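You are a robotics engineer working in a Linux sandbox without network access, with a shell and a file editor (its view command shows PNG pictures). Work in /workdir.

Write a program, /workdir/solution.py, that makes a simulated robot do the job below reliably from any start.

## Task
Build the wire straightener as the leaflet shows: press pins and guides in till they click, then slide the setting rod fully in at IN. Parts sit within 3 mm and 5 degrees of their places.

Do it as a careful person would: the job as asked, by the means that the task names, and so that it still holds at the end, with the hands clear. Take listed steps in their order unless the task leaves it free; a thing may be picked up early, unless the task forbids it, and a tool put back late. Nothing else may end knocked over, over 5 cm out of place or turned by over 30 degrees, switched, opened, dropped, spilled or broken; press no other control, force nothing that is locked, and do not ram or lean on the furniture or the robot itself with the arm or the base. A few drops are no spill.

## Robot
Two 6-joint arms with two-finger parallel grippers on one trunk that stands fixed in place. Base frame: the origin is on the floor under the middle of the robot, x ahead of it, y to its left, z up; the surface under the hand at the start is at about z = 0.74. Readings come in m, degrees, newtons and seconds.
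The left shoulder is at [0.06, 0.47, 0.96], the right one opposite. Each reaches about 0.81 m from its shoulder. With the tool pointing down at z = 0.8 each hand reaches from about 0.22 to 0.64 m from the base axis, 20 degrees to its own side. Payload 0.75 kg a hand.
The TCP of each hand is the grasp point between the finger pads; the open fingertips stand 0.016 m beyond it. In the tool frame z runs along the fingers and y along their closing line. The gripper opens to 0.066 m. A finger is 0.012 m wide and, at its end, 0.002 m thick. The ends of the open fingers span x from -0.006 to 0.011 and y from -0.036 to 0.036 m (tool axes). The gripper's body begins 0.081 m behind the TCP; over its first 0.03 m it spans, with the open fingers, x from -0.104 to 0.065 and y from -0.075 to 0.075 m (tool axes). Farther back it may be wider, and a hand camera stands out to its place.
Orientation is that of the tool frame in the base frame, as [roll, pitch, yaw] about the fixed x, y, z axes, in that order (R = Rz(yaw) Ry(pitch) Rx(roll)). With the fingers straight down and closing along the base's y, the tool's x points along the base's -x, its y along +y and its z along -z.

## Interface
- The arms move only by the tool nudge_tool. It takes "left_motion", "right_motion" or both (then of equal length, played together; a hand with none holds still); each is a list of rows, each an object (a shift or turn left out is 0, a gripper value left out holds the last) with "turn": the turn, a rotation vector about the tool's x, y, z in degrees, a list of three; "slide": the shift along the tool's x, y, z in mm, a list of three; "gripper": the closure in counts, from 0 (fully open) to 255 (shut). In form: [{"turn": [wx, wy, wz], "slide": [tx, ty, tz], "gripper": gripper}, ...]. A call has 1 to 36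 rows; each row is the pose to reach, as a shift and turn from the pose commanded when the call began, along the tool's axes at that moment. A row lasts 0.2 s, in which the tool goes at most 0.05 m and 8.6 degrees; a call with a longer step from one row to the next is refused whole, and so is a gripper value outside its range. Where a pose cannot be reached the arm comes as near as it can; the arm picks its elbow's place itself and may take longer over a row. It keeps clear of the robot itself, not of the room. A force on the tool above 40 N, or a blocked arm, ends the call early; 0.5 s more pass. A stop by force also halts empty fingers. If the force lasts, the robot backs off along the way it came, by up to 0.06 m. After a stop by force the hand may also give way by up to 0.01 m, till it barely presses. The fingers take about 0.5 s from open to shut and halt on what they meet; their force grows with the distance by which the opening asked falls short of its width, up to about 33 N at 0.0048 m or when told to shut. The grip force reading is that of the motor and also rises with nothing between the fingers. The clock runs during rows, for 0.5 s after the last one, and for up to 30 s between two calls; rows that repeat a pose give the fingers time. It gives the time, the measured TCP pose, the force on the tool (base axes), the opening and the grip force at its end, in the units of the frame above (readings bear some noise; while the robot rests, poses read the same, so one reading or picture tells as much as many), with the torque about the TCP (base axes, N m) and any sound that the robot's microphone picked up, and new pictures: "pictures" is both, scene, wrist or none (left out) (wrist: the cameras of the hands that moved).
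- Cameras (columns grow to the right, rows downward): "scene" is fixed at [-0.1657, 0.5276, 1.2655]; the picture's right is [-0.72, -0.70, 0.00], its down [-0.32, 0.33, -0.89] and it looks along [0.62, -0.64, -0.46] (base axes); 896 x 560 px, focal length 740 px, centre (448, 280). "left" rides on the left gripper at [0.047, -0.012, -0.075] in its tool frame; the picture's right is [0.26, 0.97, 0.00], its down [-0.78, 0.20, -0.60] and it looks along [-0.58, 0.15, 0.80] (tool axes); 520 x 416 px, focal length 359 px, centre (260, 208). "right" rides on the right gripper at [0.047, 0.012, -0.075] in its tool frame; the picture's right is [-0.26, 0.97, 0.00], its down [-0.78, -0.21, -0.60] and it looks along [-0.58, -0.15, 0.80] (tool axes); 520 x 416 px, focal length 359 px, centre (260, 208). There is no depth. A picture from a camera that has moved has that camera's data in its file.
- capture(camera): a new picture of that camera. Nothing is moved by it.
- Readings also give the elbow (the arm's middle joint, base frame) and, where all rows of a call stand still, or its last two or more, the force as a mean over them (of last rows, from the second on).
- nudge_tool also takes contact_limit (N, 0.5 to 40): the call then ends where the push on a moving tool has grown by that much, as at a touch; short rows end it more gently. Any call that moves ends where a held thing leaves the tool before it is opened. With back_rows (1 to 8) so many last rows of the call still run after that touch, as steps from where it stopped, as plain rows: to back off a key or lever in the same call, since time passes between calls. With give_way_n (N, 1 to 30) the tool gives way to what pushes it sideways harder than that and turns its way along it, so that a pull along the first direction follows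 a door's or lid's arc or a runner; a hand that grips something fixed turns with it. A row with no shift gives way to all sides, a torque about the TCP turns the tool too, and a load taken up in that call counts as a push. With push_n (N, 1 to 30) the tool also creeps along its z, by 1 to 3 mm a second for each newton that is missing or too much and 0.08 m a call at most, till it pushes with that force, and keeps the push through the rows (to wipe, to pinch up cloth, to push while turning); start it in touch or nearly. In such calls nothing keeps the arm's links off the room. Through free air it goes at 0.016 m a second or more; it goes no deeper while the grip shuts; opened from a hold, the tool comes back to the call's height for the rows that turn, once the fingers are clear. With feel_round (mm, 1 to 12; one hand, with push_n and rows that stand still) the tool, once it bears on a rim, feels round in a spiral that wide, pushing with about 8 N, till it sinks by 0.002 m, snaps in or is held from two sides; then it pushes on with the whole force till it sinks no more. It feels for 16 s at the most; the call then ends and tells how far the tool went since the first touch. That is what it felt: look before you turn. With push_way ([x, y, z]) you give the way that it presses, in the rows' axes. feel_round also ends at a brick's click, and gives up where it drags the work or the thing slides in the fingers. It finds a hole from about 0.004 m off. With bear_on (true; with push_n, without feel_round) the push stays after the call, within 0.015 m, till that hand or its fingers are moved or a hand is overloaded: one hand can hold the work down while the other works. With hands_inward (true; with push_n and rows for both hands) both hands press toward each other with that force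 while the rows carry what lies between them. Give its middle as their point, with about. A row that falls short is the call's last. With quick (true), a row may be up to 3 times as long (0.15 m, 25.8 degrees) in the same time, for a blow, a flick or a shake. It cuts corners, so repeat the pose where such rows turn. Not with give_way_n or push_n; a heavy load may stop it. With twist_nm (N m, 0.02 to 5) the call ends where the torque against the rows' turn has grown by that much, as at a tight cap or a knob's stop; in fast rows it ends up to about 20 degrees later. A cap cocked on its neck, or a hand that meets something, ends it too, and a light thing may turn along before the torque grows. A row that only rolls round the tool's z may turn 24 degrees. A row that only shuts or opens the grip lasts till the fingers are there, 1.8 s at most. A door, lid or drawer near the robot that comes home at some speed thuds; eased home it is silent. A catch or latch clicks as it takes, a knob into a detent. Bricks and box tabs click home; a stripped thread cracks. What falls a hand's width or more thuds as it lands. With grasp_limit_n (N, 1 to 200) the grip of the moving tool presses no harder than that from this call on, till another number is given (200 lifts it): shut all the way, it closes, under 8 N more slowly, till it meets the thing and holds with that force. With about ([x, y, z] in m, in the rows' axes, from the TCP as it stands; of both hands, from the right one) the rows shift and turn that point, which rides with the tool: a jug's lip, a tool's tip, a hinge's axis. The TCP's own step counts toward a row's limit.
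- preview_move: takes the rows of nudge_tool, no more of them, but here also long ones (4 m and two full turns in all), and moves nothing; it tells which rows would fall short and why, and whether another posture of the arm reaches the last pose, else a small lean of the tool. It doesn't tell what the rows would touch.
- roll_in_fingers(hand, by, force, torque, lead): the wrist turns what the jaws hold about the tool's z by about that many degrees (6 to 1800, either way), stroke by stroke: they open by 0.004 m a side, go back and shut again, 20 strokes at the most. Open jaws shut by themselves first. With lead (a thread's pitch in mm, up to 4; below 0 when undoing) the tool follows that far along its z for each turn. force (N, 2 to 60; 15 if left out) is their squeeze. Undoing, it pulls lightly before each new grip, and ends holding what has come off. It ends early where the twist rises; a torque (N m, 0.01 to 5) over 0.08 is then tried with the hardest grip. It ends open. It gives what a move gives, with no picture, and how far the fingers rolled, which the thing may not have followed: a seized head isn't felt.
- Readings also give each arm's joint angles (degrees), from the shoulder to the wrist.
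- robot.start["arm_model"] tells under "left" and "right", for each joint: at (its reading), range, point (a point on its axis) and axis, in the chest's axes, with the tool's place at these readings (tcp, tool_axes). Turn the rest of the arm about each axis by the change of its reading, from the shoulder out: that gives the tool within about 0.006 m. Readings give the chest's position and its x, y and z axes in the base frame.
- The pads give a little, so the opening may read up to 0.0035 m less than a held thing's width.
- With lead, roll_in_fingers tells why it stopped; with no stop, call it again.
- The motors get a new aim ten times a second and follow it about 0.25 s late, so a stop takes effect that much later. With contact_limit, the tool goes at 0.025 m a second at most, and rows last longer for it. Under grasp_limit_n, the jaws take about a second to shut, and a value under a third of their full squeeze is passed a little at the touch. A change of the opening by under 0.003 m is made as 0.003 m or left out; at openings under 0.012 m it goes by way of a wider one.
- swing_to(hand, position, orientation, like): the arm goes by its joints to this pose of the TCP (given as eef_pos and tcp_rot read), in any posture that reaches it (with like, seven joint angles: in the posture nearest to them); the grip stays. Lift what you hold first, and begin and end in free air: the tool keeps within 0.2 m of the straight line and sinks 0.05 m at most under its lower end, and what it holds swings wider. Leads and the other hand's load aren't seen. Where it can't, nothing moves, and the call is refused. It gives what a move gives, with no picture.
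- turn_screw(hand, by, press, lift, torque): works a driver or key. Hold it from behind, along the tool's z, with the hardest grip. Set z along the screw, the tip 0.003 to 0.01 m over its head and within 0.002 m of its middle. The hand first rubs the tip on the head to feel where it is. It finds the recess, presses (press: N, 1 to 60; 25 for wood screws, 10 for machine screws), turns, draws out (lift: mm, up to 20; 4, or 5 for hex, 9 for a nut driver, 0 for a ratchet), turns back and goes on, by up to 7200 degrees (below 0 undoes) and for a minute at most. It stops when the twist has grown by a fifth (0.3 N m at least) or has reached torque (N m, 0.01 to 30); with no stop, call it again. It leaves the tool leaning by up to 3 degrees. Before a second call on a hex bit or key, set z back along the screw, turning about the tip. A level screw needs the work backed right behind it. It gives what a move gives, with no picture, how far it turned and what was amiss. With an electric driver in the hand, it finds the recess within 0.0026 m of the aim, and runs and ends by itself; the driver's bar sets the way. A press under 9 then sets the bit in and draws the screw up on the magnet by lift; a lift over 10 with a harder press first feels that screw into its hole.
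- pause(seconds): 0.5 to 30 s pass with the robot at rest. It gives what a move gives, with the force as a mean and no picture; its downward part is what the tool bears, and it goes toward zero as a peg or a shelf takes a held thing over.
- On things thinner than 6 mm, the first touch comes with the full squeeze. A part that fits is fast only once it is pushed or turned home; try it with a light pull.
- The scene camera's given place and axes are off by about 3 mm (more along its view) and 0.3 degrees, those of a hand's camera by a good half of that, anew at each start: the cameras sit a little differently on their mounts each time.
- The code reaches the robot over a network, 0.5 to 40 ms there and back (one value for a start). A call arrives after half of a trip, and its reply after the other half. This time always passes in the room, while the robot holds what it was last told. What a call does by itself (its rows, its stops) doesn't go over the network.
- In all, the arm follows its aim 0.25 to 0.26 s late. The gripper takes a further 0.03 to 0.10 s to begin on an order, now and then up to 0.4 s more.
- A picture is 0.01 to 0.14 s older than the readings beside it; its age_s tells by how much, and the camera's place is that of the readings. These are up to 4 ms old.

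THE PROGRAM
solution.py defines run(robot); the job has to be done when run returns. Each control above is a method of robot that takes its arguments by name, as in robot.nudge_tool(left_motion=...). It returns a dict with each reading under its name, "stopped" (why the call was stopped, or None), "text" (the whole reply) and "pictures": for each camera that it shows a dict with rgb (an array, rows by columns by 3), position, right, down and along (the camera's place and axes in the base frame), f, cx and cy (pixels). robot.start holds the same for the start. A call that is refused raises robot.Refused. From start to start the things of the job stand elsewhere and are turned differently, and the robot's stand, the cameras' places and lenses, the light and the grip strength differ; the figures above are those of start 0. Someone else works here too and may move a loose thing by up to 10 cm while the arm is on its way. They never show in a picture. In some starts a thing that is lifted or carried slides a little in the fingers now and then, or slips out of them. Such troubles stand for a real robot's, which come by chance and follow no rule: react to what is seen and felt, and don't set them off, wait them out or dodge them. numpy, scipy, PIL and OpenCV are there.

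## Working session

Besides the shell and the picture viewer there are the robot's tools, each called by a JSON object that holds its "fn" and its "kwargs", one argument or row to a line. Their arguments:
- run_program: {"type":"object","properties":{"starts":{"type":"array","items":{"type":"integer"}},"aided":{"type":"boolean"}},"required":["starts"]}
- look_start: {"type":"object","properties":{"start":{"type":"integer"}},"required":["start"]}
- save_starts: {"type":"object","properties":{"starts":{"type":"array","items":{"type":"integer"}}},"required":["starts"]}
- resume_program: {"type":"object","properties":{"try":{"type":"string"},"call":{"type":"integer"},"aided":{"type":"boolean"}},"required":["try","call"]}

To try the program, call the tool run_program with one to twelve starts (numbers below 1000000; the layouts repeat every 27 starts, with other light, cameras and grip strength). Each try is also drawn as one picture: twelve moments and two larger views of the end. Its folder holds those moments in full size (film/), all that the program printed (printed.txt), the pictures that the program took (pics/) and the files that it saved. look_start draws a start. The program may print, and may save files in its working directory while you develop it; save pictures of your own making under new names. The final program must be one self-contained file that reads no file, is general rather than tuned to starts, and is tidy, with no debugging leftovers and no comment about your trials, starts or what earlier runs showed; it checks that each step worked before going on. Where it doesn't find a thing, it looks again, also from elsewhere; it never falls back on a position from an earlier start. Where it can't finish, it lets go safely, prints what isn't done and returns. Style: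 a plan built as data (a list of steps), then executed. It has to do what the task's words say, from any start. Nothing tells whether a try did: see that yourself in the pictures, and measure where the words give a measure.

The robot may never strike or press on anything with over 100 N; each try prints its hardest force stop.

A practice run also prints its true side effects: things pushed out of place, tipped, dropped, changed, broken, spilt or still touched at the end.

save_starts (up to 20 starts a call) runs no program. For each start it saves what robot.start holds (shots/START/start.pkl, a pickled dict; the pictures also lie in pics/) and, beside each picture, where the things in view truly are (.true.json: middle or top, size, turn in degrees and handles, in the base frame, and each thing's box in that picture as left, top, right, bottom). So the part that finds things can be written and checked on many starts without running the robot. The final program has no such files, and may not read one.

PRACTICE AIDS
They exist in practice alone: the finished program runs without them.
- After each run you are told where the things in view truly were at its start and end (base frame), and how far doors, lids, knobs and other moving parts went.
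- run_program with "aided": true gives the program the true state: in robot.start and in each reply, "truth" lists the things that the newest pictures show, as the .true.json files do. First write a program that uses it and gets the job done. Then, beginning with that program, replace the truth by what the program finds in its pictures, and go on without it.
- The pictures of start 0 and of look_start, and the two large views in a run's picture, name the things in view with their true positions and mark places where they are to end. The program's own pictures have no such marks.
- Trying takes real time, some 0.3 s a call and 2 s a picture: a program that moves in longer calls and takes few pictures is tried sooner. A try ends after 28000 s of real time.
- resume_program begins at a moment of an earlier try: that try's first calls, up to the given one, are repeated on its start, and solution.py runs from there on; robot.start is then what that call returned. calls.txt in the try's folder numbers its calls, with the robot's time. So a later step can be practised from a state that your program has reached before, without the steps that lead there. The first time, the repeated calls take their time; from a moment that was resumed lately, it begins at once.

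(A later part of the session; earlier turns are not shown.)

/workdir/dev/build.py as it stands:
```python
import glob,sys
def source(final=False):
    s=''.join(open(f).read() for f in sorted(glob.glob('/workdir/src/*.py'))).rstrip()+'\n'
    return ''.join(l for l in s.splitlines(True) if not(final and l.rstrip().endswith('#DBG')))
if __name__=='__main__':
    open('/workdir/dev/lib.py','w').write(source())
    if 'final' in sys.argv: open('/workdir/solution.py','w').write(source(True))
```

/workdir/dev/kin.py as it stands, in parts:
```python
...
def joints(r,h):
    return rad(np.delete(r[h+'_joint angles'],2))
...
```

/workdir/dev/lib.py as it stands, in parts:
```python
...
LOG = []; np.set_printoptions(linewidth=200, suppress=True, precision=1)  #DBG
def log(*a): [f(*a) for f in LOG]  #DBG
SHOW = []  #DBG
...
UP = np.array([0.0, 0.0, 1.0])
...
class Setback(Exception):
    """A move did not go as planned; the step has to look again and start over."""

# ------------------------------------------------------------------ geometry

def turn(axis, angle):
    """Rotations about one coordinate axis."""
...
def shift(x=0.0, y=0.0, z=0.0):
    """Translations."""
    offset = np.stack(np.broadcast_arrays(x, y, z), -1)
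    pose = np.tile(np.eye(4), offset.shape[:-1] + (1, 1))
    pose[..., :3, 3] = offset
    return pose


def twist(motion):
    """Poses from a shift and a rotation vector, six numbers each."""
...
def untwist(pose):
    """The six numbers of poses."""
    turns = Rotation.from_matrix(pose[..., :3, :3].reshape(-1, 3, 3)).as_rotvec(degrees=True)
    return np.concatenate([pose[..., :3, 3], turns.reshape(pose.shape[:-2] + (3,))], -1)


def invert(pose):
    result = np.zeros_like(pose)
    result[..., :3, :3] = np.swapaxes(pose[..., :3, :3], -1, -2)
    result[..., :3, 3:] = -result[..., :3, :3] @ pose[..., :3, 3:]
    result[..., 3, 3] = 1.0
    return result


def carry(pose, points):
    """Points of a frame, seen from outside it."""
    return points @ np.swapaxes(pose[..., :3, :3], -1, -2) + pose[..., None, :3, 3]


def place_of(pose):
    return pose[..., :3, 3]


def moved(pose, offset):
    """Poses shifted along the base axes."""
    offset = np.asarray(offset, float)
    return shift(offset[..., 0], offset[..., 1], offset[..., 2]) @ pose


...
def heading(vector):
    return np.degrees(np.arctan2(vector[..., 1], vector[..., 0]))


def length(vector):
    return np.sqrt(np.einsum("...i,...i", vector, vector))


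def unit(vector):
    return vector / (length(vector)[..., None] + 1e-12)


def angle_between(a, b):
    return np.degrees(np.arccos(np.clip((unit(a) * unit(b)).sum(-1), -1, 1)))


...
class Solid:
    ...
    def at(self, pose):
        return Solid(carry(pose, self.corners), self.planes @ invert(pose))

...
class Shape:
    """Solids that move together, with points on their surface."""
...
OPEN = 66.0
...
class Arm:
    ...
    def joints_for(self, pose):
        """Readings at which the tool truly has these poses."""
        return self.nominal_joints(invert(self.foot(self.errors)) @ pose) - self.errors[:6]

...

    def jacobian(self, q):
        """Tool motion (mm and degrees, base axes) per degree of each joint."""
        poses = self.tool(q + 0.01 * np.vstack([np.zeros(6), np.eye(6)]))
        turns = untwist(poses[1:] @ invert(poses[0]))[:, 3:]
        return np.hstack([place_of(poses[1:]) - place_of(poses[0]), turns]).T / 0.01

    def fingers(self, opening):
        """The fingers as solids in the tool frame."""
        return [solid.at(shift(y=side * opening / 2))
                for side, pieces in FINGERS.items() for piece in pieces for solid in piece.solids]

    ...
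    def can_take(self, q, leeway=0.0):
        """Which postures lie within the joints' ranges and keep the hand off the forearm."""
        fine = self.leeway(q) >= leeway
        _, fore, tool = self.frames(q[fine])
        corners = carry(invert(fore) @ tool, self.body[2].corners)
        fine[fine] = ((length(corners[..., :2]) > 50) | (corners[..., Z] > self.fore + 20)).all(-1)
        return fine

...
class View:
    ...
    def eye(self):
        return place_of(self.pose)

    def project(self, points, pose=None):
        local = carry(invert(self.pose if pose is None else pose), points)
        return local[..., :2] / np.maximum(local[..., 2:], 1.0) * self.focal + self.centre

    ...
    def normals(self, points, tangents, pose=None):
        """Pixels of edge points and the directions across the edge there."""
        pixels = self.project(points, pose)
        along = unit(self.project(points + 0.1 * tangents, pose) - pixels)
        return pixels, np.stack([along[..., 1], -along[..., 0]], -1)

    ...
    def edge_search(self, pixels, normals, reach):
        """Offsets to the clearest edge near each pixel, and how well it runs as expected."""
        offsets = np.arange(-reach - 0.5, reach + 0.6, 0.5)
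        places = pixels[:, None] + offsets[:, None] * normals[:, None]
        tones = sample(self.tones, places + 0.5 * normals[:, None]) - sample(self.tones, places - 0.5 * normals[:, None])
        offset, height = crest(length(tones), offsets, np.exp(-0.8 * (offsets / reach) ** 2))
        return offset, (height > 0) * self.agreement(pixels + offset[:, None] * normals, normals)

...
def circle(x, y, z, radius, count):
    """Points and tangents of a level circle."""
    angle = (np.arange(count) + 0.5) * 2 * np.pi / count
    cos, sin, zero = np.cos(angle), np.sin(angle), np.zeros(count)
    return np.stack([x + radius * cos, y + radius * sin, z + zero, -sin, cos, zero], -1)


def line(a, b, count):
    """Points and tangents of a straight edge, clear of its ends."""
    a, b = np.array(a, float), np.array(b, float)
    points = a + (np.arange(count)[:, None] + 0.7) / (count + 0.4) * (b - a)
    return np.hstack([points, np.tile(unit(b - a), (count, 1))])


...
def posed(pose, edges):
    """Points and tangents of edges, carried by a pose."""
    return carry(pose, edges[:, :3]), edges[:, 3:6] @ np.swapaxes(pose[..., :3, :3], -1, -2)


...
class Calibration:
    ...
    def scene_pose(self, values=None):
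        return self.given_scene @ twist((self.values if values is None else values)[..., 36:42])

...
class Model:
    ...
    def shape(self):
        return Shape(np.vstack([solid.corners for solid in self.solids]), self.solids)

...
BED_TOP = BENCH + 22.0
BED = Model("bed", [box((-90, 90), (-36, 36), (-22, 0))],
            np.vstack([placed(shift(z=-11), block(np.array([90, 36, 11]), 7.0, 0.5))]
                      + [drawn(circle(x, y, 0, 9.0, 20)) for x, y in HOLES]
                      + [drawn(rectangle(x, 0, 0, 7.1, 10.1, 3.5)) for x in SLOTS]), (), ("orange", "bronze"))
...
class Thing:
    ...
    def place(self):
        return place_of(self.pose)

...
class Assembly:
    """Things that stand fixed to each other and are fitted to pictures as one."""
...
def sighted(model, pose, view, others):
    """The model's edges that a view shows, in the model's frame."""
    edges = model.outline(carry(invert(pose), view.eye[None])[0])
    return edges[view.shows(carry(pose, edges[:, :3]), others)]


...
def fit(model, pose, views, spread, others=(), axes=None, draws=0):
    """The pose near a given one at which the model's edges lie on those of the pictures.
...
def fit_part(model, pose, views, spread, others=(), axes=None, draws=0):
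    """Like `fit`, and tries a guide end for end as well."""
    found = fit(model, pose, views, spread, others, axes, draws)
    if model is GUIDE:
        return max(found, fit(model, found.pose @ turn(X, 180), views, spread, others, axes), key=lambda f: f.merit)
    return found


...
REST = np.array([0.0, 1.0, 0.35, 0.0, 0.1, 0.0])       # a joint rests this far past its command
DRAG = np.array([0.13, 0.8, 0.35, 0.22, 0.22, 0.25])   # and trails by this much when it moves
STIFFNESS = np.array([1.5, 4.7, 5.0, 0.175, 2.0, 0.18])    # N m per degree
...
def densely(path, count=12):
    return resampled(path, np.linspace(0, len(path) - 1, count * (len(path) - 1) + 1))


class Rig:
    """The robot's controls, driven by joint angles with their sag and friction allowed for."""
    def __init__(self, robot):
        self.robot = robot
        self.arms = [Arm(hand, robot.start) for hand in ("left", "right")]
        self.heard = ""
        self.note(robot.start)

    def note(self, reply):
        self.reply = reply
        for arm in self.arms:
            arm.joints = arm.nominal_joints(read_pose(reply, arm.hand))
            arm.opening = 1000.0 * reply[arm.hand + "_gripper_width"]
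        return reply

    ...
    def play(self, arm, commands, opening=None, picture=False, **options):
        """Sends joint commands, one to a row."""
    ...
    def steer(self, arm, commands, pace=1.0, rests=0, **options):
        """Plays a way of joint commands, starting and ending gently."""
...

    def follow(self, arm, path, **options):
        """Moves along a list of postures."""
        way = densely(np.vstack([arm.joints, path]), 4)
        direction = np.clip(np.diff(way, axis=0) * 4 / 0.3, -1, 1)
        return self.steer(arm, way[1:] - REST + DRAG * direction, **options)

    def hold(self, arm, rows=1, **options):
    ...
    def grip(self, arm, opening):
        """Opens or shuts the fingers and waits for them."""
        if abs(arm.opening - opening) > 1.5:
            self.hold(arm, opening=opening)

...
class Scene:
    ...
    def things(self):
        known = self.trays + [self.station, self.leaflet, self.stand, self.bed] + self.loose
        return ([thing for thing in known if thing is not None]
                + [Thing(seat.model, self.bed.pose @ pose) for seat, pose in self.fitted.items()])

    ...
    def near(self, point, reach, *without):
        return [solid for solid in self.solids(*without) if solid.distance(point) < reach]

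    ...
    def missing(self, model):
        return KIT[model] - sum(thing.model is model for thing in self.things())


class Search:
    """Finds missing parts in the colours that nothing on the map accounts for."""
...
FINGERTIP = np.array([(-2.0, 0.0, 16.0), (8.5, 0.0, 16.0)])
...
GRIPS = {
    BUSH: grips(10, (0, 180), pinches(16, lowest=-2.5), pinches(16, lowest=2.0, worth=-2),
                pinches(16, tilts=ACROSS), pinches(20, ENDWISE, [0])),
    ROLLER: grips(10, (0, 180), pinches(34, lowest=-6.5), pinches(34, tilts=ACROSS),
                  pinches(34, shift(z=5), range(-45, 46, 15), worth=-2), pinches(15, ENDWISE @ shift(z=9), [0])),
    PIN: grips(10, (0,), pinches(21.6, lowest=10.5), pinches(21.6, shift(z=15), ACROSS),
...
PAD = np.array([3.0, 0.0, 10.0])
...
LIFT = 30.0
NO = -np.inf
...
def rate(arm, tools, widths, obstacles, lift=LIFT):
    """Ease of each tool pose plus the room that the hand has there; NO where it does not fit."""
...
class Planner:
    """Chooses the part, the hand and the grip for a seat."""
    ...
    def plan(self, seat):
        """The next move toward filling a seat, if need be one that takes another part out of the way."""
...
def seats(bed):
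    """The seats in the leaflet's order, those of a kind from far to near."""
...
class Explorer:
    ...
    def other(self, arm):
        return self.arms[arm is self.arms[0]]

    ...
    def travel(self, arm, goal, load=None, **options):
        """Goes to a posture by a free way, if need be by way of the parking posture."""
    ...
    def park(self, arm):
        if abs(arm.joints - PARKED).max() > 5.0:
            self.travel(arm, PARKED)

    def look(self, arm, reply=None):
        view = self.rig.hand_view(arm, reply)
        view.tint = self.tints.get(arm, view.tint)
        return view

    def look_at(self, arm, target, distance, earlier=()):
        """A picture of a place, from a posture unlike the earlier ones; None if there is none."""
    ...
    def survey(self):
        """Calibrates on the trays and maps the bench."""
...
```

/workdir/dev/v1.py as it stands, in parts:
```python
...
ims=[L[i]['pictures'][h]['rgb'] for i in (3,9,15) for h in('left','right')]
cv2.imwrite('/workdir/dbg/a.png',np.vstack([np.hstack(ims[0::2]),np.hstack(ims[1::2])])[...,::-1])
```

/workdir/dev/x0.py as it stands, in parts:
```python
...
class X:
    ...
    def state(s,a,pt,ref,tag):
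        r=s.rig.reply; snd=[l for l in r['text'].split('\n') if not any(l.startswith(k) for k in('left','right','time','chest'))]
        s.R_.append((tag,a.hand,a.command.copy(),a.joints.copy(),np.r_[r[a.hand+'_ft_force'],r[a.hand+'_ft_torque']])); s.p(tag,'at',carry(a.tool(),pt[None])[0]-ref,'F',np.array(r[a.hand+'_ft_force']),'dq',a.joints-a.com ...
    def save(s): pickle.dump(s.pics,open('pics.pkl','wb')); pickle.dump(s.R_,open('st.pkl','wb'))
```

```bash
cd /workdir && python - <<'E'
p='src/b_arm.py'; s=open(p).read()
s=s.replace('''    def fingers(self, opening):''','''    def point(self, point):
        """Where a point of the tool frame is now."""
        return carry(self.tool(), point[None])[0]

    def speeds(self, point):
        """How far each joint moves a point of the tool frame per degree."""
        places = carry(self.tool(self.joints + 0.01 * np.vstack([np.zeros(6), np.eye(6)])), point[None])[:, 0]
        return (places[1:] - places[0]).T / 0.01

    def fingers(self, opening):''')
a=s.index('    def jacobian(self, q):'); b=s.index('    def point(self, point):')
s=s[:a]+''.join(l.rstrip('\n')+'  #DBG\n' for l in s[a:b].splitlines(True))+s[b:]
open(p,'w').write(s)
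p='src/f_motion.py'; s=open(p).read()
s=s.replace('''        self.heard = ""
''','''        self.clicks = 0
''')
s=s.replace('''        self.reply = reply
''','''        self.reply = reply
        self.clicks += "snap" in reply.get("text", "")
''')
s=s.replace('''    def follow(self, arm, path, **options):
        """Moves along a list of postures."""
        way = densely(np.vstack([arm.joints, path]), 4)
        direction = np.clip(np.diff(way, axis=0) * 4 / 0.3, -1, 1)
        return self.steer(arm, way[1:] - REST + DRAG * direction, **options)
''','''    def follow(self, arm, path, trim=0.0, **options):
        """Moves along a list of postures."""
        way = densely(np.vstack([arm.joints, path]), 4)
        direction = np.clip(np.diff(way, axis=0) * 4 / 0.3, -1, 1)
        return self.steer(arm, way[1:] - REST + DRAG * direction + trim, **options)

    def glide(self, arm, pose, pace=0.3, **options):
        """Moves the tool along a straight line."""
        start = arm.tool()
        path = arm.joints_for(start @ twist(np.linspace(0.25, 1, 4)[:, None] * untwist(invert(start) @ pose)))
        if np.isnan(path).any():
            raise Setback("out of reach")
        return self.follow(arm, path, pace=pace, **options)

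    def track(self, arm, poses, pace=0.15):
        """Glides from pose to pose, making up on each leg for what the last one missed."""
        trim = np.zeros(6)
        for pose in poses:
            self.glide(arm, pose, pace, trim=trim)
            trim = np.clip(trim + 0.6 * (arm.joints_for(pose) - arm.joints), -0.5, 0.5)
            log('    track', (invert(pose) @ arm.tool() @ shift(3, 0, 10))[:3, 3] - [3, 0, 10])  #DBG

    def creep(self, arm, change):
        """Turns joints by small angles, first taking up the play that their friction leaves."""
        lag, edge = arm.joints - arm.command - REST, -DRAG * np.sign(change)
        step = np.where(lag * edge > 0, change, change + lag - 0.7 * edge)
        self.steer(arm, arm.command + np.where(change == 0, 0.0, step))

    def settle(self, arm, pose, point, tolerance, rounds=4):
        """Corrects till a point of the tool is within a tolerance of its goal; gives the miss in tool axes."""
        for left in range(rounds, -1, -1):
            miss = carry(invert(pose), arm.point(point)[None])[0] - point
            log('    settle', miss)  #DBG
            if not left or (abs(miss) < tolerance).all() or length(miss) > 9.0:
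                return miss
            change = arm.joints_for(pose) - arm.joints
            self.creep(arm, change * (abs(change) * np.maximum(length(arm.speeds(point).T), 0.5) > 0.4))

    def aim(self, arm, pose, point, tolerance=0.45):
        """Brings a point of the tool just over its goal, onto the arc along which the shoulder lowers it."""
        for _ in range(10):
            speeds = arm.speeds(point)
            arc = speeds[:, 1] / speeds[Z, 1]
            miss = carry(pose, point[None])[0] - arm.point(point)
            level, aside = (speeds - np.outer(arc, speeds[Z]))[:2], (miss - arc * miss[Z])[:2]
            askew = length(untwist(pose @ invert(arm.tool()))[3:])
            log('    aim', aside, '%.1f %.1f' % (miss[Z], askew))  #DBG
            change = np.zeros(6)
            if length(aside) > 2.5 or askew > 1.5 or not -6.0 < miss[Z] < -1.2:
                change = arm.joints_for(pose) - arm.joints
                change[1] += 3.5 / speeds[Z, 1]
            elif length(aside) > tolerance:
                effort = np.array([3, 0, 3, 1, 1])
                pair = min(([3, 4], [0, 4], [2, 3], [0, 2]),
                           key=lambda pair: length(np.linalg.lstsq(level[:, pair], aside)[0] * effort[pair]))
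                change[pair] = np.linalg.lstsq(level[:, pair], aside)[0]
            else:
                return
            self.creep(arm, change * (abs(change) * np.maximum(length(speeds.T), 1.0) > 0.25))

    def sink(self, arm, point, height):
        """Lowers a point of the tool by the shoulder alone, till it is down to a height or bears lightly."""
        command = arm.joints - REST
        command[1] = max(command[1], arm.command[1])
        for _ in range(12):
            self.play(arm, command + np.outer([0.11, 0.22], np.eye(6)[1]))
            command = arm.command
            log('    sink %.1f lag %.2f' % (arm.point(point)[Z] - height, command[1] + REST[1] - DRAG[1] - arm.joints[1]), self.reply[arm.hand + '_ft_force'])  #DBG
            if arm.point(point)[Z] < height:
                return True
            if command[1] + REST[1] - DRAG[1] - arm.joints[1] > 0.3:
                break
        return False

    def push(self, arm, pose, point, force, **options):
        """Presses with a point of the tool, which is held up at about the given pose."""
        torques = arm.speeds(point).T @ force * np.degrees(0.001)
        return self.steer(arm, arm.joints_for(pose) - REST + torques / STIFFNESS, pace=0.2, **options)
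''')
open(p,'w').write(s)
E
cat > src/m_work.py <<'E'


# ------------------------------------------------------------------ handling parts

IN_HAND = ((1, 0.6, 1, 0.7, 3, 0.7), (4, 0.8, 4, 1.5, 14, 1.5))   # spreads of a part that sits still, or has slid
NUDGES = ((0, 0), (0, 0), (1.2, 0), (-1.2, 0), (0, 1.2), (0, -1.2), (2, 1), (-2, -1))


def squared(approach, held):
    """Where a part ends up in the fingers: as nominal along and about the closing line, else where it lay."""
    offset = untwist(invert(approach) @ invert(held) @ shift(*PAD))
    return shift(offset[0], 0.0, offset[2]) @ turn(Y, offset[4]) @ shift(*-PAD) @ held


def lowest_point(model, pose):
    """The middle of a part's underside, in the part's frame."""
    points = model.shape.points
    heights = carry(pose, points)[:, Z]
    return points[heights < heights.min() + 0.5].mean(0)


class Handler(Explorer):
    """Picks parts up, puts them down, and sets them into the bed."""

    def __init__(self, robot):
        super().__init__(robot)
        self.carried = None   # the part in hand, with its pose in the tool frame

    def load(self):
        return Shape(carry(self.carried.pose, self.carried.model.shape.points), self.carried.solids)

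    def opening_for(self, arm, tool, width, *without):
        """The opening that leaves as much room outside the fingers as between them and the part."""
        obstacles = self.scene.near(place_of(tool), 150.0, *without)
        extras = np.arange(4.0, 17.0, 2.0)
        gaps = [arm.gaps(moved(tool, 3.0 * UP)[None], width + extra, obstacles)[0] for extra in extras]
        return width + extras[np.argmax(np.minimum(extras / 2, gaps) + 0.01 * extras)]

    def refit(self, thing, view, draws=400):
        """Corrects a loose part's pose from a close picture; tells whether it was there."""
        others = self.scene.near(thing.place, 120.0, thing)
        found = fit_part(thing.model, thing.pose, [view], (2, 2, 0.6, 1.5, 1.5, 4), others, draws=draws)
        log('  refit', thing.model.name, place_of(found.pose) - thing.place, '%.2f %d' % (found.support, found.count))  #DBG
        show('refit', view, thing.model, found.pose, others)  #DBG
        if found.support > thing.model.support - 0.05:
            thing.pose = found.pose
        return thing.pose is found.pose

    def pick(self, move):
        arm, thing = move.arm, move.thing
        self.park(self.other(arm))
        tool = thing.pose @ move.approach
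        askew = abs((move.approach @ move.held)[Y, Y]) < 0.99
        self.rig.grip(arm, min(OPEN, move.width + 24.0))
        view = self.look(arm, self.travel(arm, self.standoff(arm, tool, thing), picture=True, rests=1))
        before = thing.pose
        if not self.refit(thing, view):
            self.scene.loose.remove(thing)
            raise Missing(thing.place, view)
        if angle_between(before[:3, Z], thing.pose[:3, Z]) > 25:
            raise Setback("the %s lies otherwise than thought" % thing.model.name)
        tool = thing.pose @ move.approach
        opening = self.opening_for(arm, tool, move.width + 4.0 * askew, thing)
        self.rig.grip(arm, opening)
        self.rig.track(arm, tool @ shift(z=np.array([-24.0, -12.0, 0.0])))
        miss = self.rig.settle(arm, tool, PAD, np.array([1.5, 0.25 * (opening - move.width), 1.5]))
        self.rig.grip(arm, 0.0)
        log('  gripped %.1f of %.1f from %.1f' % (arm.opening, move.width, opening), miss)  #DBG
        if not -3.0 < arm.opening - move.width < 1.0 or length(miss) > 4.5:
            self.let_go(arm, opening)
            raise Setback("the fingers missed the %s" % thing.model.name)
        self.scene.loose.remove(thing)
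        self.carried = Thing(thing.model, squared(move.approach @ invert(tool) @ arm.tool(), move.held))
        self.gauge(arm, self.look(arm, self.rig.glide(arm, moved(arm.tool(), LIFT * UP), picture=True, rests=1)))

    def standoff(self, arm, tool, *without):
        """A posture a little way back from a tool pose, from where its camera sees the place."""
        poses = moved(tool @ shift(z=np.array([-40.0, -32.0, -25.0, -10.0])), np.outer([0, 8, 14, 28], UP))
        q = arm.joints_for(poses)
        room = np.minimum(arm.gaps(poses, arm.opening, self.obstacles(arm)), 6.0)
        return q[np.argmax(np.where(arm.can_take(q), room, NO) - 0.5 * np.arange(len(q)))]

    def let_go(self, arm, opening, **options):
        """Opens the fingers and draws them back and up."""
        self.rig.steer(arm, arm.joints - REST + 0.3 * DRAG * np.eye(6)[1])
        self.rig.grip(arm, opening)
        tool = arm.tool()
        self.rig.glide(arm, moved(tool @ shift(z=-8.0), 8.0 * UP), 0.15)
        self.carried = None
        return self.rig.follow(arm, self.standoff(arm, moved(tool, 10.0 * UP))[None], pace=0.3, rests=1, **options)

    def gauge(self, arm, view):
        """Measures how the part sits in the fingers."""
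        if arm.opening < 5.0:
            place, self.carried = arm.point(PAD), None
            raise Missing(place, view)
        part, tool = self.carried, arm.tool()
        found = fit(part.model, tool @ part.pose, [view], IN_HAND[0], axes=tool, draws=400)
        if found.support < 0.65:
            found = max(found, fit(part.model, tool @ part.pose, [view], IN_HAND[1], axes=tool, draws=1500),
                        key=lambda found: found.merit)
        log('  gauge', untwist(shift(*-PAD) @ invert(tool) @ found.pose @ invert(part.pose) @ shift(*PAD)), '%.2f %d' % (found.support, found.count))  #DBG
        show('gauge', view, part.model, found.pose, ())  #DBG
        if found.support > 0.45:
            part.pose = invert(tool) @ found.pose

    def delivery(self, arm, goal, width, lift):
        """The best of the poses like the goal in which the hand can leave its part there; None if there is none."""
        goals = goal @ GRIPS[self.carried.model].symmetries
        tools = goals @ invert(self.carried.pose)
        worth = rate(arm, tools, width, self.scene.near(place_of(goal), 200.0), lift)
        return goals[worth.argmax()] if worth.max() > NO else None

    def put_down(self, move):
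        arm, model = move.arm, self.carried.model
        goal = self.delivery(arm, move.goal, move.width, LIFT)
        if goal is None:
            raise Setback("the %s has slid in the fingers" % model.name)
        above = arm.joints_for(moved(goal @ invert(self.carried.pose), LIFT * UP))
        self.gauge(arm, self.look(arm, self.travel(arm, above, self.load(), picture=True, rests=1)))
        tool = goal @ invert(self.carried.pose)
        self.rig.track(arm, moved(tool, np.outer([14, 3], UP)))
        under = carry(self.carried.pose, lowest_point(model, goal)[None])[0]
        self.rig.sink(arm, under, carry(tool, under[None])[0, Z] - 2.0)
        thing = Thing(model, moved(goal, (arm.point(under) - carry(tool, under[None])[0]) * [1, 1, 0]))
        opening = self.opening_for(arm, arm.tool(), move.width)
        self.scene.loose.append(thing)
        view = self.look(arm, self.let_go(arm, opening, picture=True))
        if not self.refit(thing, view):
            self.scene.loose.remove(thing)
            raise Missing(thing.place, view)

    def sight_bed(self, view, hidden=(), spread=(1.5, 1.5, 1.0, 0.3, 0.3, 0.5)):
        """The bed's pose as this camera sees it now, or None."""
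        scene = self.scene
        whole = Assembly([Thing(BED, np.eye(4))] + [Thing(seat.model, pose) for seat, pose in scene.fitted.items()])
        others = [solid for thing in scene.loose + scene.trays + [scene.stand] for solid in thing.solids]
        found = fit(whole, scene.bed.pose, [view], spread, others + list(hidden), draws=400)
        log('  bed', untwist(invert(scene.bed.pose) @ found.pose), '%.2f %d' % (found.support, found.count))  #DBG
        show('bed', view, whole, found.pose, others + list(hidden))  #DBG
        return found.pose if found.support > 0.45 else None

    def sight_both(self, arm, reply=None):
        """Measures the part in hand and gives the bed's pose, from one picture."""
        view = self.look(arm, reply)
        self.gauge(arm, view)
        bed = self.sight_bed(view, [solid.at(arm.tool()) for solid in self.carried.solids])
        if bed is None:
            raise Setback("the bed is not where it was")
        return bed

    def set_in(self, move, seat):
        """Lowers the part in hand into its seat and lets go."""
        arm, model = move.arm, seat.model
        goal = self.delivery(arm, move.goal @ shift(z=seat.short), move.width, seat.depth + 20.0)
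        if goal is None:
            raise Setback("the %s has slid in the fingers" % model.name)
        mouth = shift(z=seat.depth - seat.short) @ invert(self.scene.bed.pose) @ goal
        foot = lowest_point(model, mouth)
        above = moved(self.scene.bed.pose @ mouth @ invert(self.carried.pose), 18.0 * UP)
        bed = self.sight_both(arm, self.travel(arm, arm.joints_for(above), self.load(), picture=True, rests=1))
        for nudge in NUDGES:
            self.rig.glide(arm, moved(bed @ mouth @ invert(self.carried.pose), 4.0 * UP), 0.15)
            bed = self.sight_both(arm)
            point = carry(self.carried.pose, foot[None])[0]
            tool = bed @ mouth @ invert(self.carried.pose)
            ahead = unit(tool[:3, X] * [-1, -1, 0])
            tool = moved(tool, nudge[0] * ahead + nudge[1] * np.cross(UP, ahead))
            self.rig.aim(arm, tool, point)
            entered = self.rig.sink(arm, point, carry(tool, point[None])[0, Z] - 2.6)
            log('  LANDED', model.name, nudge, entered, arm.point(point) - carry(tool, point[None])[0], 'tilt %.0f' % angle_between(tool[:3, Z], -UP))  #DBG
            bed = self.sight_both(arm)
            offset = carry(invert(bed), arm.point(carry(self.carried.pose, foot[None])[0])[None])[0]
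            offset -= carry(mouth, foot[None])[0]
            log('  SEEN', (bed[:3, :3] @ offset))  #DBG
            if entered and length(offset[:2]) < 2.0:
                break
            self.rig.glide(arm, moved(arm.tool(), 9.0 * UP), 0.15)
        else:
            raise Setback("the %s does not go in" % model.name)
        left = seat.depth - seat.short + offset[Z]
        if left > 1.5:
            self.rig.track(arm, moved(arm.tool(), np.outer(np.linspace(0, -left, 2 + int(left / 8))[1:], UP)), 0.08)
        log('  down', arm.point(point) - carry(tool, point[None])[0], self.rig.reply[arm.hand + '_ft_force'])  #DBG
        view = self.look(arm, self.let_go(arm, self.opening_for(arm, arm.tool(), move.width), picture=True))
        return view

    def height_in(self, seat, view, expected):
        """How far above its place a part stands in its seat; None if it is not in it."""
        bed = self.sight_bed(view, Thing(seat.model, self.scene.bed.pose @ seat.pose).solids)
        if bed is None:
            raise Setback("the bed is not where it was")
        others = [solid.at(bed @ invert(self.scene.bed.pose)) for solid in self.scene.near(place_of(bed), 120.0)]
        found = fit_part(seat.model, bed @ seat.pose @ shift(z=expected), [view],
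                         (0.4, 0.4, 1.0 + expected, 1, 1, 1), others, draws=500)
        offset = untwist(invert(bed @ seat.pose) @ found.pose)
        log('  CHECK', seat.model.name, offset, '%.2f %d' % (found.support, found.count))  #DBG
        show('check', view, seat.model, found.pose, others)  #DBG
        fine = found.support > 0.45 and length(offset[:2]) < 1.8 and length(offset[3:5]) < 5.0
        return (offset[Z] if fine else None), bed

    def press(self, arm, seat, bed, height):
        """Presses a pin or a guide home with the shut fingertips; tells whether it clicked."""
        clicks = self.rig.clicks
        self.rig.grip(arm, 0.0)
        tip = FINGERTIP[carry(arm.tool(), FINGERTIP)[:, Z].argmin()]
        top = place_of(bed @ seat.pose) + (seat.model.shape.points[:, Z].max() + height) * UP
        tool = moved(arm.tool(), top - arm.point(tip))
        self.rig.track(arm, moved(tool, np.outer([14, 4], UP)))
        self.rig.aim(arm, tool, tip, 1.2)
        self.rig.sink(arm, tip, top[Z] - height - 3.0)
        for force in (5, 9, 13, 17, 21, 26, 32, 36):
            self.rig.push(arm, moved(tool, (arm.point(tip) - top) * UP), tip, -force * UP)
            miss = arm.point(tip) - top
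            log('    press', force, miss, self.rig.reply[arm.hand + '_ft_force'], self.rig.clicks - clicks)  #DBG
            if self.rig.clicks > clicks or length(miss[:2]) > 5.0:
                break
        self.rig.push(arm, arm.tool(), tip, 0.0 * UP)
        return self.rig.glide(arm, moved(arm.tool() @ shift(z=-12.0), 22.0 * UP), opening=40.0, picture=True, rests=3)
E
cat > src/z_run.py <<'E'


# ------------------------------------------------------------------ the job

class Builder(Handler):

    def seek(self, place, views):
        """Looks for missing parts about a place."""
        arm = min(self.arms, key=lambda arm: length(arm.shoulder - place))
        self.park(self.other(arm))
        self.rig.grip(arm, OPEN)
        views = list(views)
        for _ in range(3):
            views += filter(None, [self.look_at(arm, place * [1, 1, 0] + BED_TOP * UP, 250.0, views)])
        Search(self.scene, views, place, 140.0).run()

    def fill(self, seat):
        planner = Planner(self.arms, self.scene)
        for _ in range(8):
            try:
                move = planner.plan(seat)
                log('MOVE', seat.model.name, place_of(seat.pose)[:2], move.arm.hand, move.thing.place, 'final' if move.final else place_of(move.goal), 'worth %.1f' % move.worth, 'tilt %.0f' % angle_between((move.thing.pose @ move.approach)[:3, Z], -UP))  #DBG
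                self.pick(move)
                if not move.final:
                    self.put_down(move)
                    continue
                clicks = self.rig.clicks
                height, bed = self.height_in(seat, self.set_in(move, seat), seat.short / 2 * (seat.short > 3))
                for _ in range(3):
                    if height is not None and seat.short > 3 and self.rig.clicks == clicks:
                        height, bed = self.height_in(seat, self.look(move.arm, self.press(move.arm, seat, bed, height)), 0.0)
                log('DONE', seat.model.name, height, self.rig.clicks - clicks)  #DBG
                if height is None:
                    raise Missing(place_of(move.goal))
                self.scene.fitted[seat] = seat.pose
                return
            except Missing as missing:
                log('MISSING', missing.args[0])  #DBG
                self.seek(missing.args[0], missing.args[1:])
            except Setback as setback:
                log('SETBACK', setback)  #DBG
                if self.carried or 'fingers missed' not in str(setback):
                    raise
        raise Setback("gave up")


def run(robot):
    builder = Builder(robot)
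    builder.survey()
    for seat in seats(builder.scene.bed.pose):
        builder.fill(seat)
E
python - <<'E'
p='/workdir/src/a_geometry.py'; s=open(p).read()
s=s.replace('''# ------------------------------------------------------------------ geometry''','''class Missing(Setback):
    """A part is not where it was thought to be: the place, and pictures of it."""


# ------------------------------------------------------------------ geometry''')
open(p,'w').write(s)
E
cat > dev/harness.py <<'E'
"""Development wrapper: logs, overlays and state dumps."""
import sys,pickle,time,traceback,os,types,shutil
def load():
    lib=types.ModuleType('lib'); sys.modules['lib']=lib; src=open('/workdir/dev/lib.py').read(); open('lib.py','w').write(src); exec(compile(src,os.path.abspath('lib.py'),'exec'),lib.__dict__); return lib
def attach(L,robot,cls=None):
    np,cv2=L.np,L.cv2; f=open('log.txt','w'); calls=[]; n=[0]; os.makedirs('ov',exist_ok=True); st=types.SimpleNamespace(b=None,calls=calls,f=f)
    L.LOG.append(lambda *a:print(*(('%.2f'%x if isinstance(x,float) else x) for x in a),file=f,flush=True))
    def show(tag,view,model,pose,others):
        e=L.sighted(model,pose,view,others); uv,nn=view.normals(*L.posed(pose,e)); 
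        if len(e): off,cl=view.edge_search(uv,nn,1.5)
        else: off=cl=np.zeros(0)
        n[0]+=1; pickle.dump((tag,cv2.imencode('.jpg',view.rgb[...,::-1],[1,95])[1],uv,(cl>.25)&(abs(off)<1),view.project(L.place_of(pose)[None])[0]),open('ov/%04d.pkl'%n[0],'wb')); print('      #%d c%d'%(n[0],st.count),file=f)
    L.SHOW.append(show); st.count=0
    note=L.Rig.note; play=L.Rig.play
    def play2(self,arm,commands,opening=None,picture=False,**o):
        q0=arm.joints.copy()
        try: return play(self,arm,commands,opening,picture,**o)
        finally:
            r=self.reply; J=arm.jacobian(arm.joints); F=np.array(r[arm.hand+'_ft_force']); T=np.array(r[arm.hand+'_ft_torque'])
            calls.append((arm.hand,sys._getframe(1).f_code.co_name,sys._getframe(2).f_code.co_name,q0,np.array(commands)[-3:],arm.joints.copy(),J[:3].T@F*np.degrees(.001)+J[3:].T@T,F,bool(st.b and st.b.carried)))
    def note2(self,reply):
        st.count+=1
        for l in reply.get('text','').split('\n'):
            if l.startswith('heard') : print('      [%s]'%l,file=f)
        if reply.get('stopped'): print('      [STOPPED %s]'%reply['stopped'],file=f)
        return note(self,reply)
    L.Rig.play=play2; L.Rig.note=note2
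    b=st.b=(cls or L.Builder)(robot); keep=[]; mb=b.map_bench
    def m(views):
        mb(views); dump(L,b,views,'map.pkl'); L.log('MAP missing',[b.scene.missing(m) for m in L.KIT],'bed',b.scene.bed.place,L.heading(b.scene.bed.pose[:3,0]))
    b.map_bench=m
    return st
def dump(L,e,views,name):
    cv2=L.cv2; s={k:v for k,v in e.rig.robot.start.items() if k!='truth'}
    pickle.dump(dict(start=s,errors=[a.errors for a in e.arms],tints=[e.tints.get(a) for a in e.arms+[None]],things=[(t.model.name,t.pose) for t in e.scene.things()],fitted=[(k.model.name,k.pose) for k in e.scene.fitted],
      commands=[a.command for a in e.arms],scene_pose=e.calibration.scene_pose() if e.calibration else None,
      views=[(None if v.arm is None else e.arms.index(v.arm),v.joints,v.pose,cv2.imencode('.png',v.rgb)[1],v.focal,v.centre,[(b.corners,b.planes) for b in v.blockers]) for v in views]),open(name,'wb'))
def guarded(st,fn):
    try: fn()
    except Exception: print(traceback.format_exc(),file=st.f,flush=True)
    finally:
        pickle.dump(st.calls,open('calls.pkl','wb')); print('END cpu %.0f sim %.0f calls %d'%(time.process_time(),st.b.rig.reply['time_s'],st.count),file=st.f,flush=True)
E
cat > solution.py <<'E'
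import sys; sys.path.insert(0,'/workdir/dev')
import harness
def run(robot):
    L=harness.load(); st=harness.attach(L,robot); b=st.b
    def job():
        b.survey()
        for seat in L.seats(b.scene.bed.pose): b.fill(seat)
    harness.guarded(st,job)
E
cat > dev/ov.py <<'E'
import sys,pickle,cv2,numpy as np,glob
# ov.py RUN n[:r] ... ; r=0 whole picture
d=glob.glob('/workdir/runs/%s*'%sys.argv[1])[0]; ims=[]; S=416
for a in sys.argv[2:]:
    n,r=(list(map(int,a.split(':')))+[70])[:2]; tag,jpg,uv,ok,c=pickle.load(open(d+'/ov/%04d.pkl'%n,'rb')); im=cv2.imdecode(jpg,1)
    if r==0: c=np.array(im.shape[1::-1])/2; r=im.shape[1]/2
    s=S/2/r; im=cv2.warpAffine(im,np.array([[s,0,(r-c[0])*s],[0,s,(r-c[1])*s]]),(S,S),flags=cv2.INTER_CUBIC)
    for p,g in zip((uv-c+r)*s,ok): cv2.circle(im,(int(round(p[0])),int(round(p[1]))),1,(0,255,0) if g else (255,0,255),-1)
    cv2.putText(im,'%d %s'%(n,tag),(3,15),0,.55,(0,255,255),2); ims.append(im)
k=min(4,len(ims)); ims+=[ims[0]*0]*(-len(ims)%k); cv2.imwrite('/workdir/dbg/a.png',np.vstack([np.hstack(ims[i:i+k]) for i in range(0,len(ims),k)]))
E
cd dev; python build.py; python -c "import lib"
```

```text
(no output)
```

{"fn": "run_program", "kwargs": {
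  "starts": [13,6]
}}

```text
start 13: the program ran to its end; ended at 253 s after 138 calls; force stops 0; side effects: none; picture: runs/013_start13/film.png
truly, at the start (base frame, m): orange straightener bed middle [0.496, -0.001, 0.751], turned -85.0 degrees; long bronze bush middle [0.271, 0.289, 0.75], turned -106.0 degrees; white grooved roller middle [0.32, 0.27, 0.747], turned -167.0 degrees; long bronze bush middle [0.452, 0.208, 0.766], turned 25.0 degrees; white grooved roller middle [0.619, 0.238, 0.747], turned -173.0 degrees; long bronze bush middle [0.283, -0.081, 0.75], turned 144.0 degrees; white grooved roller middle [0.554, 0.162, 0.763], turned -10.0 degrees; long bronze bush middle [0.376, 0.084, 0.75], turned 82.0 degrees; white grooved roller middle [0.271, 0.028, 0.747], turned -131.0 degrees; long bronze bush middle [0.266, 0.108, 0.75], turned 157.0 degrees; white grooved roller middle [0.565, 0.268, 0.757], turned -1.0 degrees; red-handled setting rod middle [0.344, -0.007, 0.77], turned -180.0 degrees; steel axle pin middle [0.332, -0.162, 0.764], turned 158.0 degrees; steel axle pin middle [0.311, -0.302, 0.749], turned -122.0 degrees; steel axle pin middle [0.394, -0.162, 0.764], turned 53.0 degrees; steel axle pin middle [0.45, -0.31, 0.749], turned -5.0 degrees
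truly, at the end (base frame, m): orange straightener bed middle [0.496, -0.001, 0.751], turned -85.0 degrees; long bronze bush middle [0.271, 0.289, 0.75], turned -106.0 degrees; white grooved roller middle [0.32, 0.27, 0.747], turned -167.0 degrees; long bronze bush middle [0.452, 0.208, 0.766], turned 25.0 degrees; white grooved roller middle [0.619, 0.238, 0.747], turned -173.0 degrees; long bronze bush middle [0.518, -0.049, 0.768], turned -43.0 degrees; white grooved roller middle [0.554, 0.162, 0.763], turned -10.0 degrees; long bronze bush middle [0.376, 0.084, 0.75], turned 82.0 degrees; white grooved roller middle [0.271, 0.028, 0.747], turned -131.0 degrees; long bronze bush middle [0.266, 0.108, 0.75], turned 157.0 degrees; white grooved roller middle [0.565, 0.268, 0.757], turned -1.0 degrees; red-handled setting rod middle [0.344, -0.007, 0.77], turned -180.0 degrees; steel axle pin middle [0.311, -0.302, 0.749], turned -122.0 degrees; steel axle pin middle [0.394, -0.162, 0.764], turned 53.0 degrees; steel axle pin middle [0.45, -0.31, 0.749], turned -5.0 degrees; steel axle pin middle [0.456, -0.162, 0.764], turned -120.0 degrees

start 6: the program ran to its end; ended at 854 s after 761 calls; force stops 0; side effects: straightener roller1 is still touched; picture: runs/013_start6/film.png
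truly, at the start (base frame, m): orange straightener bed middle [0.54, 0.045, 0.751], turned -90.0 degrees; long bronze bush middle [0.412, 0.329, 0.75], turned -137.0 degrees; white grooved roller middle [0.56, 0.244, 0.763], turned -8.0 degrees; long bronze bush middle [0.481, 0.105, 0.75], turned -25.0 degrees; white grooved roller middle [0.63, 0.12, 0.747], turned 105.0 degrees; long bronze bush middle [0.428, 0.142, 0.75], turned -141.0 degrees; white grooved roller middle [0.634, 0.206, 0.763], turned -149.0 degrees; long bronze bush middle [0.542, 0.33, 0.748], turned 9.0 degrees; white grooved roller middle [0.503, 0.181, 0.763], turned 115.0 degrees; long bronze bush middle [0.349, 0.33, 0.75], turned -172.0 degrees; white grooved roller middle [0.634, 0.326, 0.747], turned 19.0 degrees; red-handled setting rod middle [0.394, 0.043, 0.77], turned 180.0 degrees; steel axle pin middle [0.317, -0.011, 0.749], turned 28.0 degrees; steel axle pin middle [0.336, -0.14, 0.749], turned -83.0 degrees; steel axle pin middle [0.483, -0.135, 0.764], turned 43.0 degrees; steel axle pin middle [0.471, -0.2, 0.764], turned -85.0 degrees
truly, at the end (base frame, m): orange straightener bed middle [0.54, 0.045, 0.751], turned -90.0 degrees; long bronze bush middle [0.557, 0.095, 0.768], turned 165.0 degrees; white grooved roller middle [0.557, -0.005, 0.769], turned -117.0 degrees; long bronze bush middle [0.557, -0.005, 0.768], turned -48.0 degrees; white grooved roller middle [0.522, 0.068, 0.785], turned 145.0 degrees; long bronze bush middle [0.557, 0.045, 0.768], turned -62.0 degrees; white grooved roller middle [0.557, 0.095, 0.769], turned 150.0 degrees; long bronze bush middle [0.523, 0.068, 0.769], turned 180.0 degrees; white grooved roller middle [0.557, 0.045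, 0.769], turned 18.0 degrees; long bronze bush middle [0.523, 0.02, 0.768], turned -21.0 degrees; white grooved roller middle [0.522, 0.021, 0.769], turned 81.0 degrees; red-handled setting rod middle [0.394, 0.043, 0.77], turned 180.0 degrees; steel axle pin middle [0.317, -0.011, 0.749], turned 28.0 degrees; steel axle pin middle [0.336, -0.14, 0.749], turned -83.0 degrees; steel axle pin middle [0.471, -0.2, 0.764], turned -85.0 degrees; steel axle pin middle [0.477, -0.034, 0.749], turned -8.0 degrees
```

```bash
cd /workdir/runs; grep -v "search\|^      #" 013_start13/log.txt | cut -c1-150 | head -100
```

```text
MAP missing [0, 0, 0, 0, 0] bed [493.5   4.1 762. ] -84.64
MOVE bush [50.  17.2] right [280.1 -75.5 749.7] final worth 19.3 tilt 16
  refit bush [-0.7 -0.2 -0.1] 0.69 58
    track [ 0.5 -0.1  2. ]
    track [-1.   0.7 -3.5]
    track [-0.6 -2.2  2.5]
    settle [-0.6 -2.2  2.5]
    settle [-1.   0.   0.3]
  gripped 14.8 of 16.0 from 32.0 [-1.   0.   0.3]
  gauge [-0.7 -0.  -1.  -0.2 -1.9 -0.1] 0.70 58
  gauge [ 0.   0.1 -0.1  0.1  0.8  0. ] 0.86 58
  bed [-0.1 -0.3  0.1  0.1  0.   0.1] 0.87 50
  gauge [-0.1 -0.1  0.2  0.1 -0.1  0. ] 0.89 57
  bed [ 0.  -0.4 -0.1  0.1  0.2  0.1] 0.84 48
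    aim [ 1.5 -0.5] 0.2 0.3
    aim [-0.4 -2.1] -4.6 0.5
    aim [ 0.2 -0.1] -3.8 0.1
    sink 6.3 lag -0.63 [-4.3, -4.6, 2.0]
    sink 6.1 lag -0.42 [0.2, 0.1, 1.3]
    sink 3.1 lag -0.33 [-7.7, -7.3, 1.4]
    sink 2.0 lag -0.22 [-6.5, -5.9, 2.8]
    sink 1.2 lag -0.08 [-3.7, -3.2, 3.4]
    sink -1.0 lag -0.36 [-4.0, -3.9, 2.6]
  LANDED bush (0, 0) True [-0.1 -0.  -3.6] tilt 16
  gauge [-0.1 -0.1  0.1  0.1 -0.5  0. ] 0.85 57
  bed [-0.6 -0.7 -0.4  0.1  0.1 -0.2] 0.86 45
  SEEN [ 0.4 -0.4 -3.6]
  down [-0.1 -0.  -3.6] [-4.0, -3.9, 2.6]
  bed [-0.2 -0.1  0.1  0.2 -0.1 -0.1] 0.87 98
  CHECK bush [ 0.2  0.   0.3  0.1  0.1 -0. ] 0.85 57
DONE bush 0.29 0
MOVE bush [ 0.  17.2] right [262.9 113.3 749.9] final worth 18.8 tilt 25
  refit bush [ 0.5  0.2 -0.3] 0.82 81
    track [-0.8  1.2  1.1]
    track [-2.  -0.7 -5.5]
    track [ -2.7   0.5 -16.6]
    settle [ -2.7   0.5 -16.6]
  gripped 0.0 of 16.0 from 36.0 [ -2.7   0.5 -16.6]
SETBACK the fingers missed the bush
MOVE bush [ 0.  17.2] right [263.4 113.5 749.6] final worth 18.8 tilt 25
  refit bush [-0.4 -0.2  0.2] 0.82 78
    track [ -1.3   0.6 -18.9]
    track [ -5.2  -0.8 -16.9]
    track [ -3.9  -0.5 -15.6]
    settle [ -3.9  -0.5 -15.6]
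  gripped 0.0 of 16.0 from 36.0 [ -3.9  -0.5 -15.6]
SETBACK the fingers missed the bush
MOVE bush [ 0.  17.2] right [263.  113.3 749.8] final worth 18.8 tilt 25
  refit bush [-0.   0.2  0.2] 0.84 78
    track [ -1.6   0.3 -18.7]
    track [ -4.5   1.7 -15. ]
    track [ -4.8  -1.7 -15.8]
    settle [ -4.8  -1.7 -15.8]
  gripped 0.0 of 16.0 from 36.0 [ -4.8  -1.7 -15.8]
SETBACK the fingers missed the bush
MOVE bush [ 0.  17.2] right [263.  113.4 750. ] final worth 18.8 tilt 25
  refit bush [ 0.1 -0.2 -0.1] 0.82 76
    track [ -1.6   0.6 -20.1]
    track [ -5.3   0.1 -16. ]
    track [ -4.6  -1.3 -15.5]
    settle [ -4.6  -1.3 -15.5]
  gripped 0.0 of 16.0 from 36.0 [ -4.6  -1.3 -15.5]
SETBACK the fingers missed the bush
MOVE bush [ 0.  17.2] right [263.1 113.3 749.9] final worth 18.8 tilt 25
  refit bush [ 0.   0.3 -0.1] 0.83 76
    track [ -1.3   0.7 -18.7]
    track [ -4.5   1.7 -15.7]
    track [ -4.2  -0.3 -14.5]
    settle [ -4.2  -0.3 -14.5]
  gripped 0.0 of 16.0 from 32.0 [ -4.2  -0.3 -14.5]
SETBACK the fingers missed the bush
MOVE bush [ 0.  17.2] right [263.1 113.6 749.7] final worth 18.8 tilt 25
  refit bush [ 0.3 -0.3  0.1] 0.84 79
    track [ -3.4   3.3 -22.3]
    track [ -5.3   0.1 -16. ]
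    track [ -5.1   0.4 -15.2]
    settle [ -5.1   0.4 -15.2]
  gripped 0.0 of 16.0 from 36.0 [ -5.1   0.4 -15.2]
SETBACK the fingers missed the bush
MOVE bush [ 0.  17.2] right [263.4 113.3 749.8] final worth 18.8 tilt 26
  refit bush [-0.2  0.1 -0.1] 0.84 78
    track [ -1.4  -0.4 -19.1]
    track [ -4.4  -0.2 -15.3]
    track [ -4.9   0.9 -17.2]
    settle [ -4.9   0.9 -17.2]
  gripped 0.0 of 16.0 from 36.0 [ -4.9   0.9 -17.2]
SETBACK the fingers missed the bush
MOVE bush [ 0.  17.2] right [263.2 113.4 749.7] final worth 18.8 tilt 25
  refit bush [-0.   0.1  0.1] 0.82 78
    track [ -2.2   0.3 -19.7]
    track [ -3.2  -0.5 -16.4]
    track [ -4.7  -0.3 -15.8]
    settle [ -4.7  -0.3 -15.8]
  gripped 0.0 of 16.0 from 36.0 [ -4.7  -0.3 -15.8]
SETBACK the fingers missed the bush
Traceback (most recent call last):
  File "/workdir/dev/harness.py", line 39, in guarded
    try: fn()
         ~~^^
  File "solution.py", line 7, in job
```

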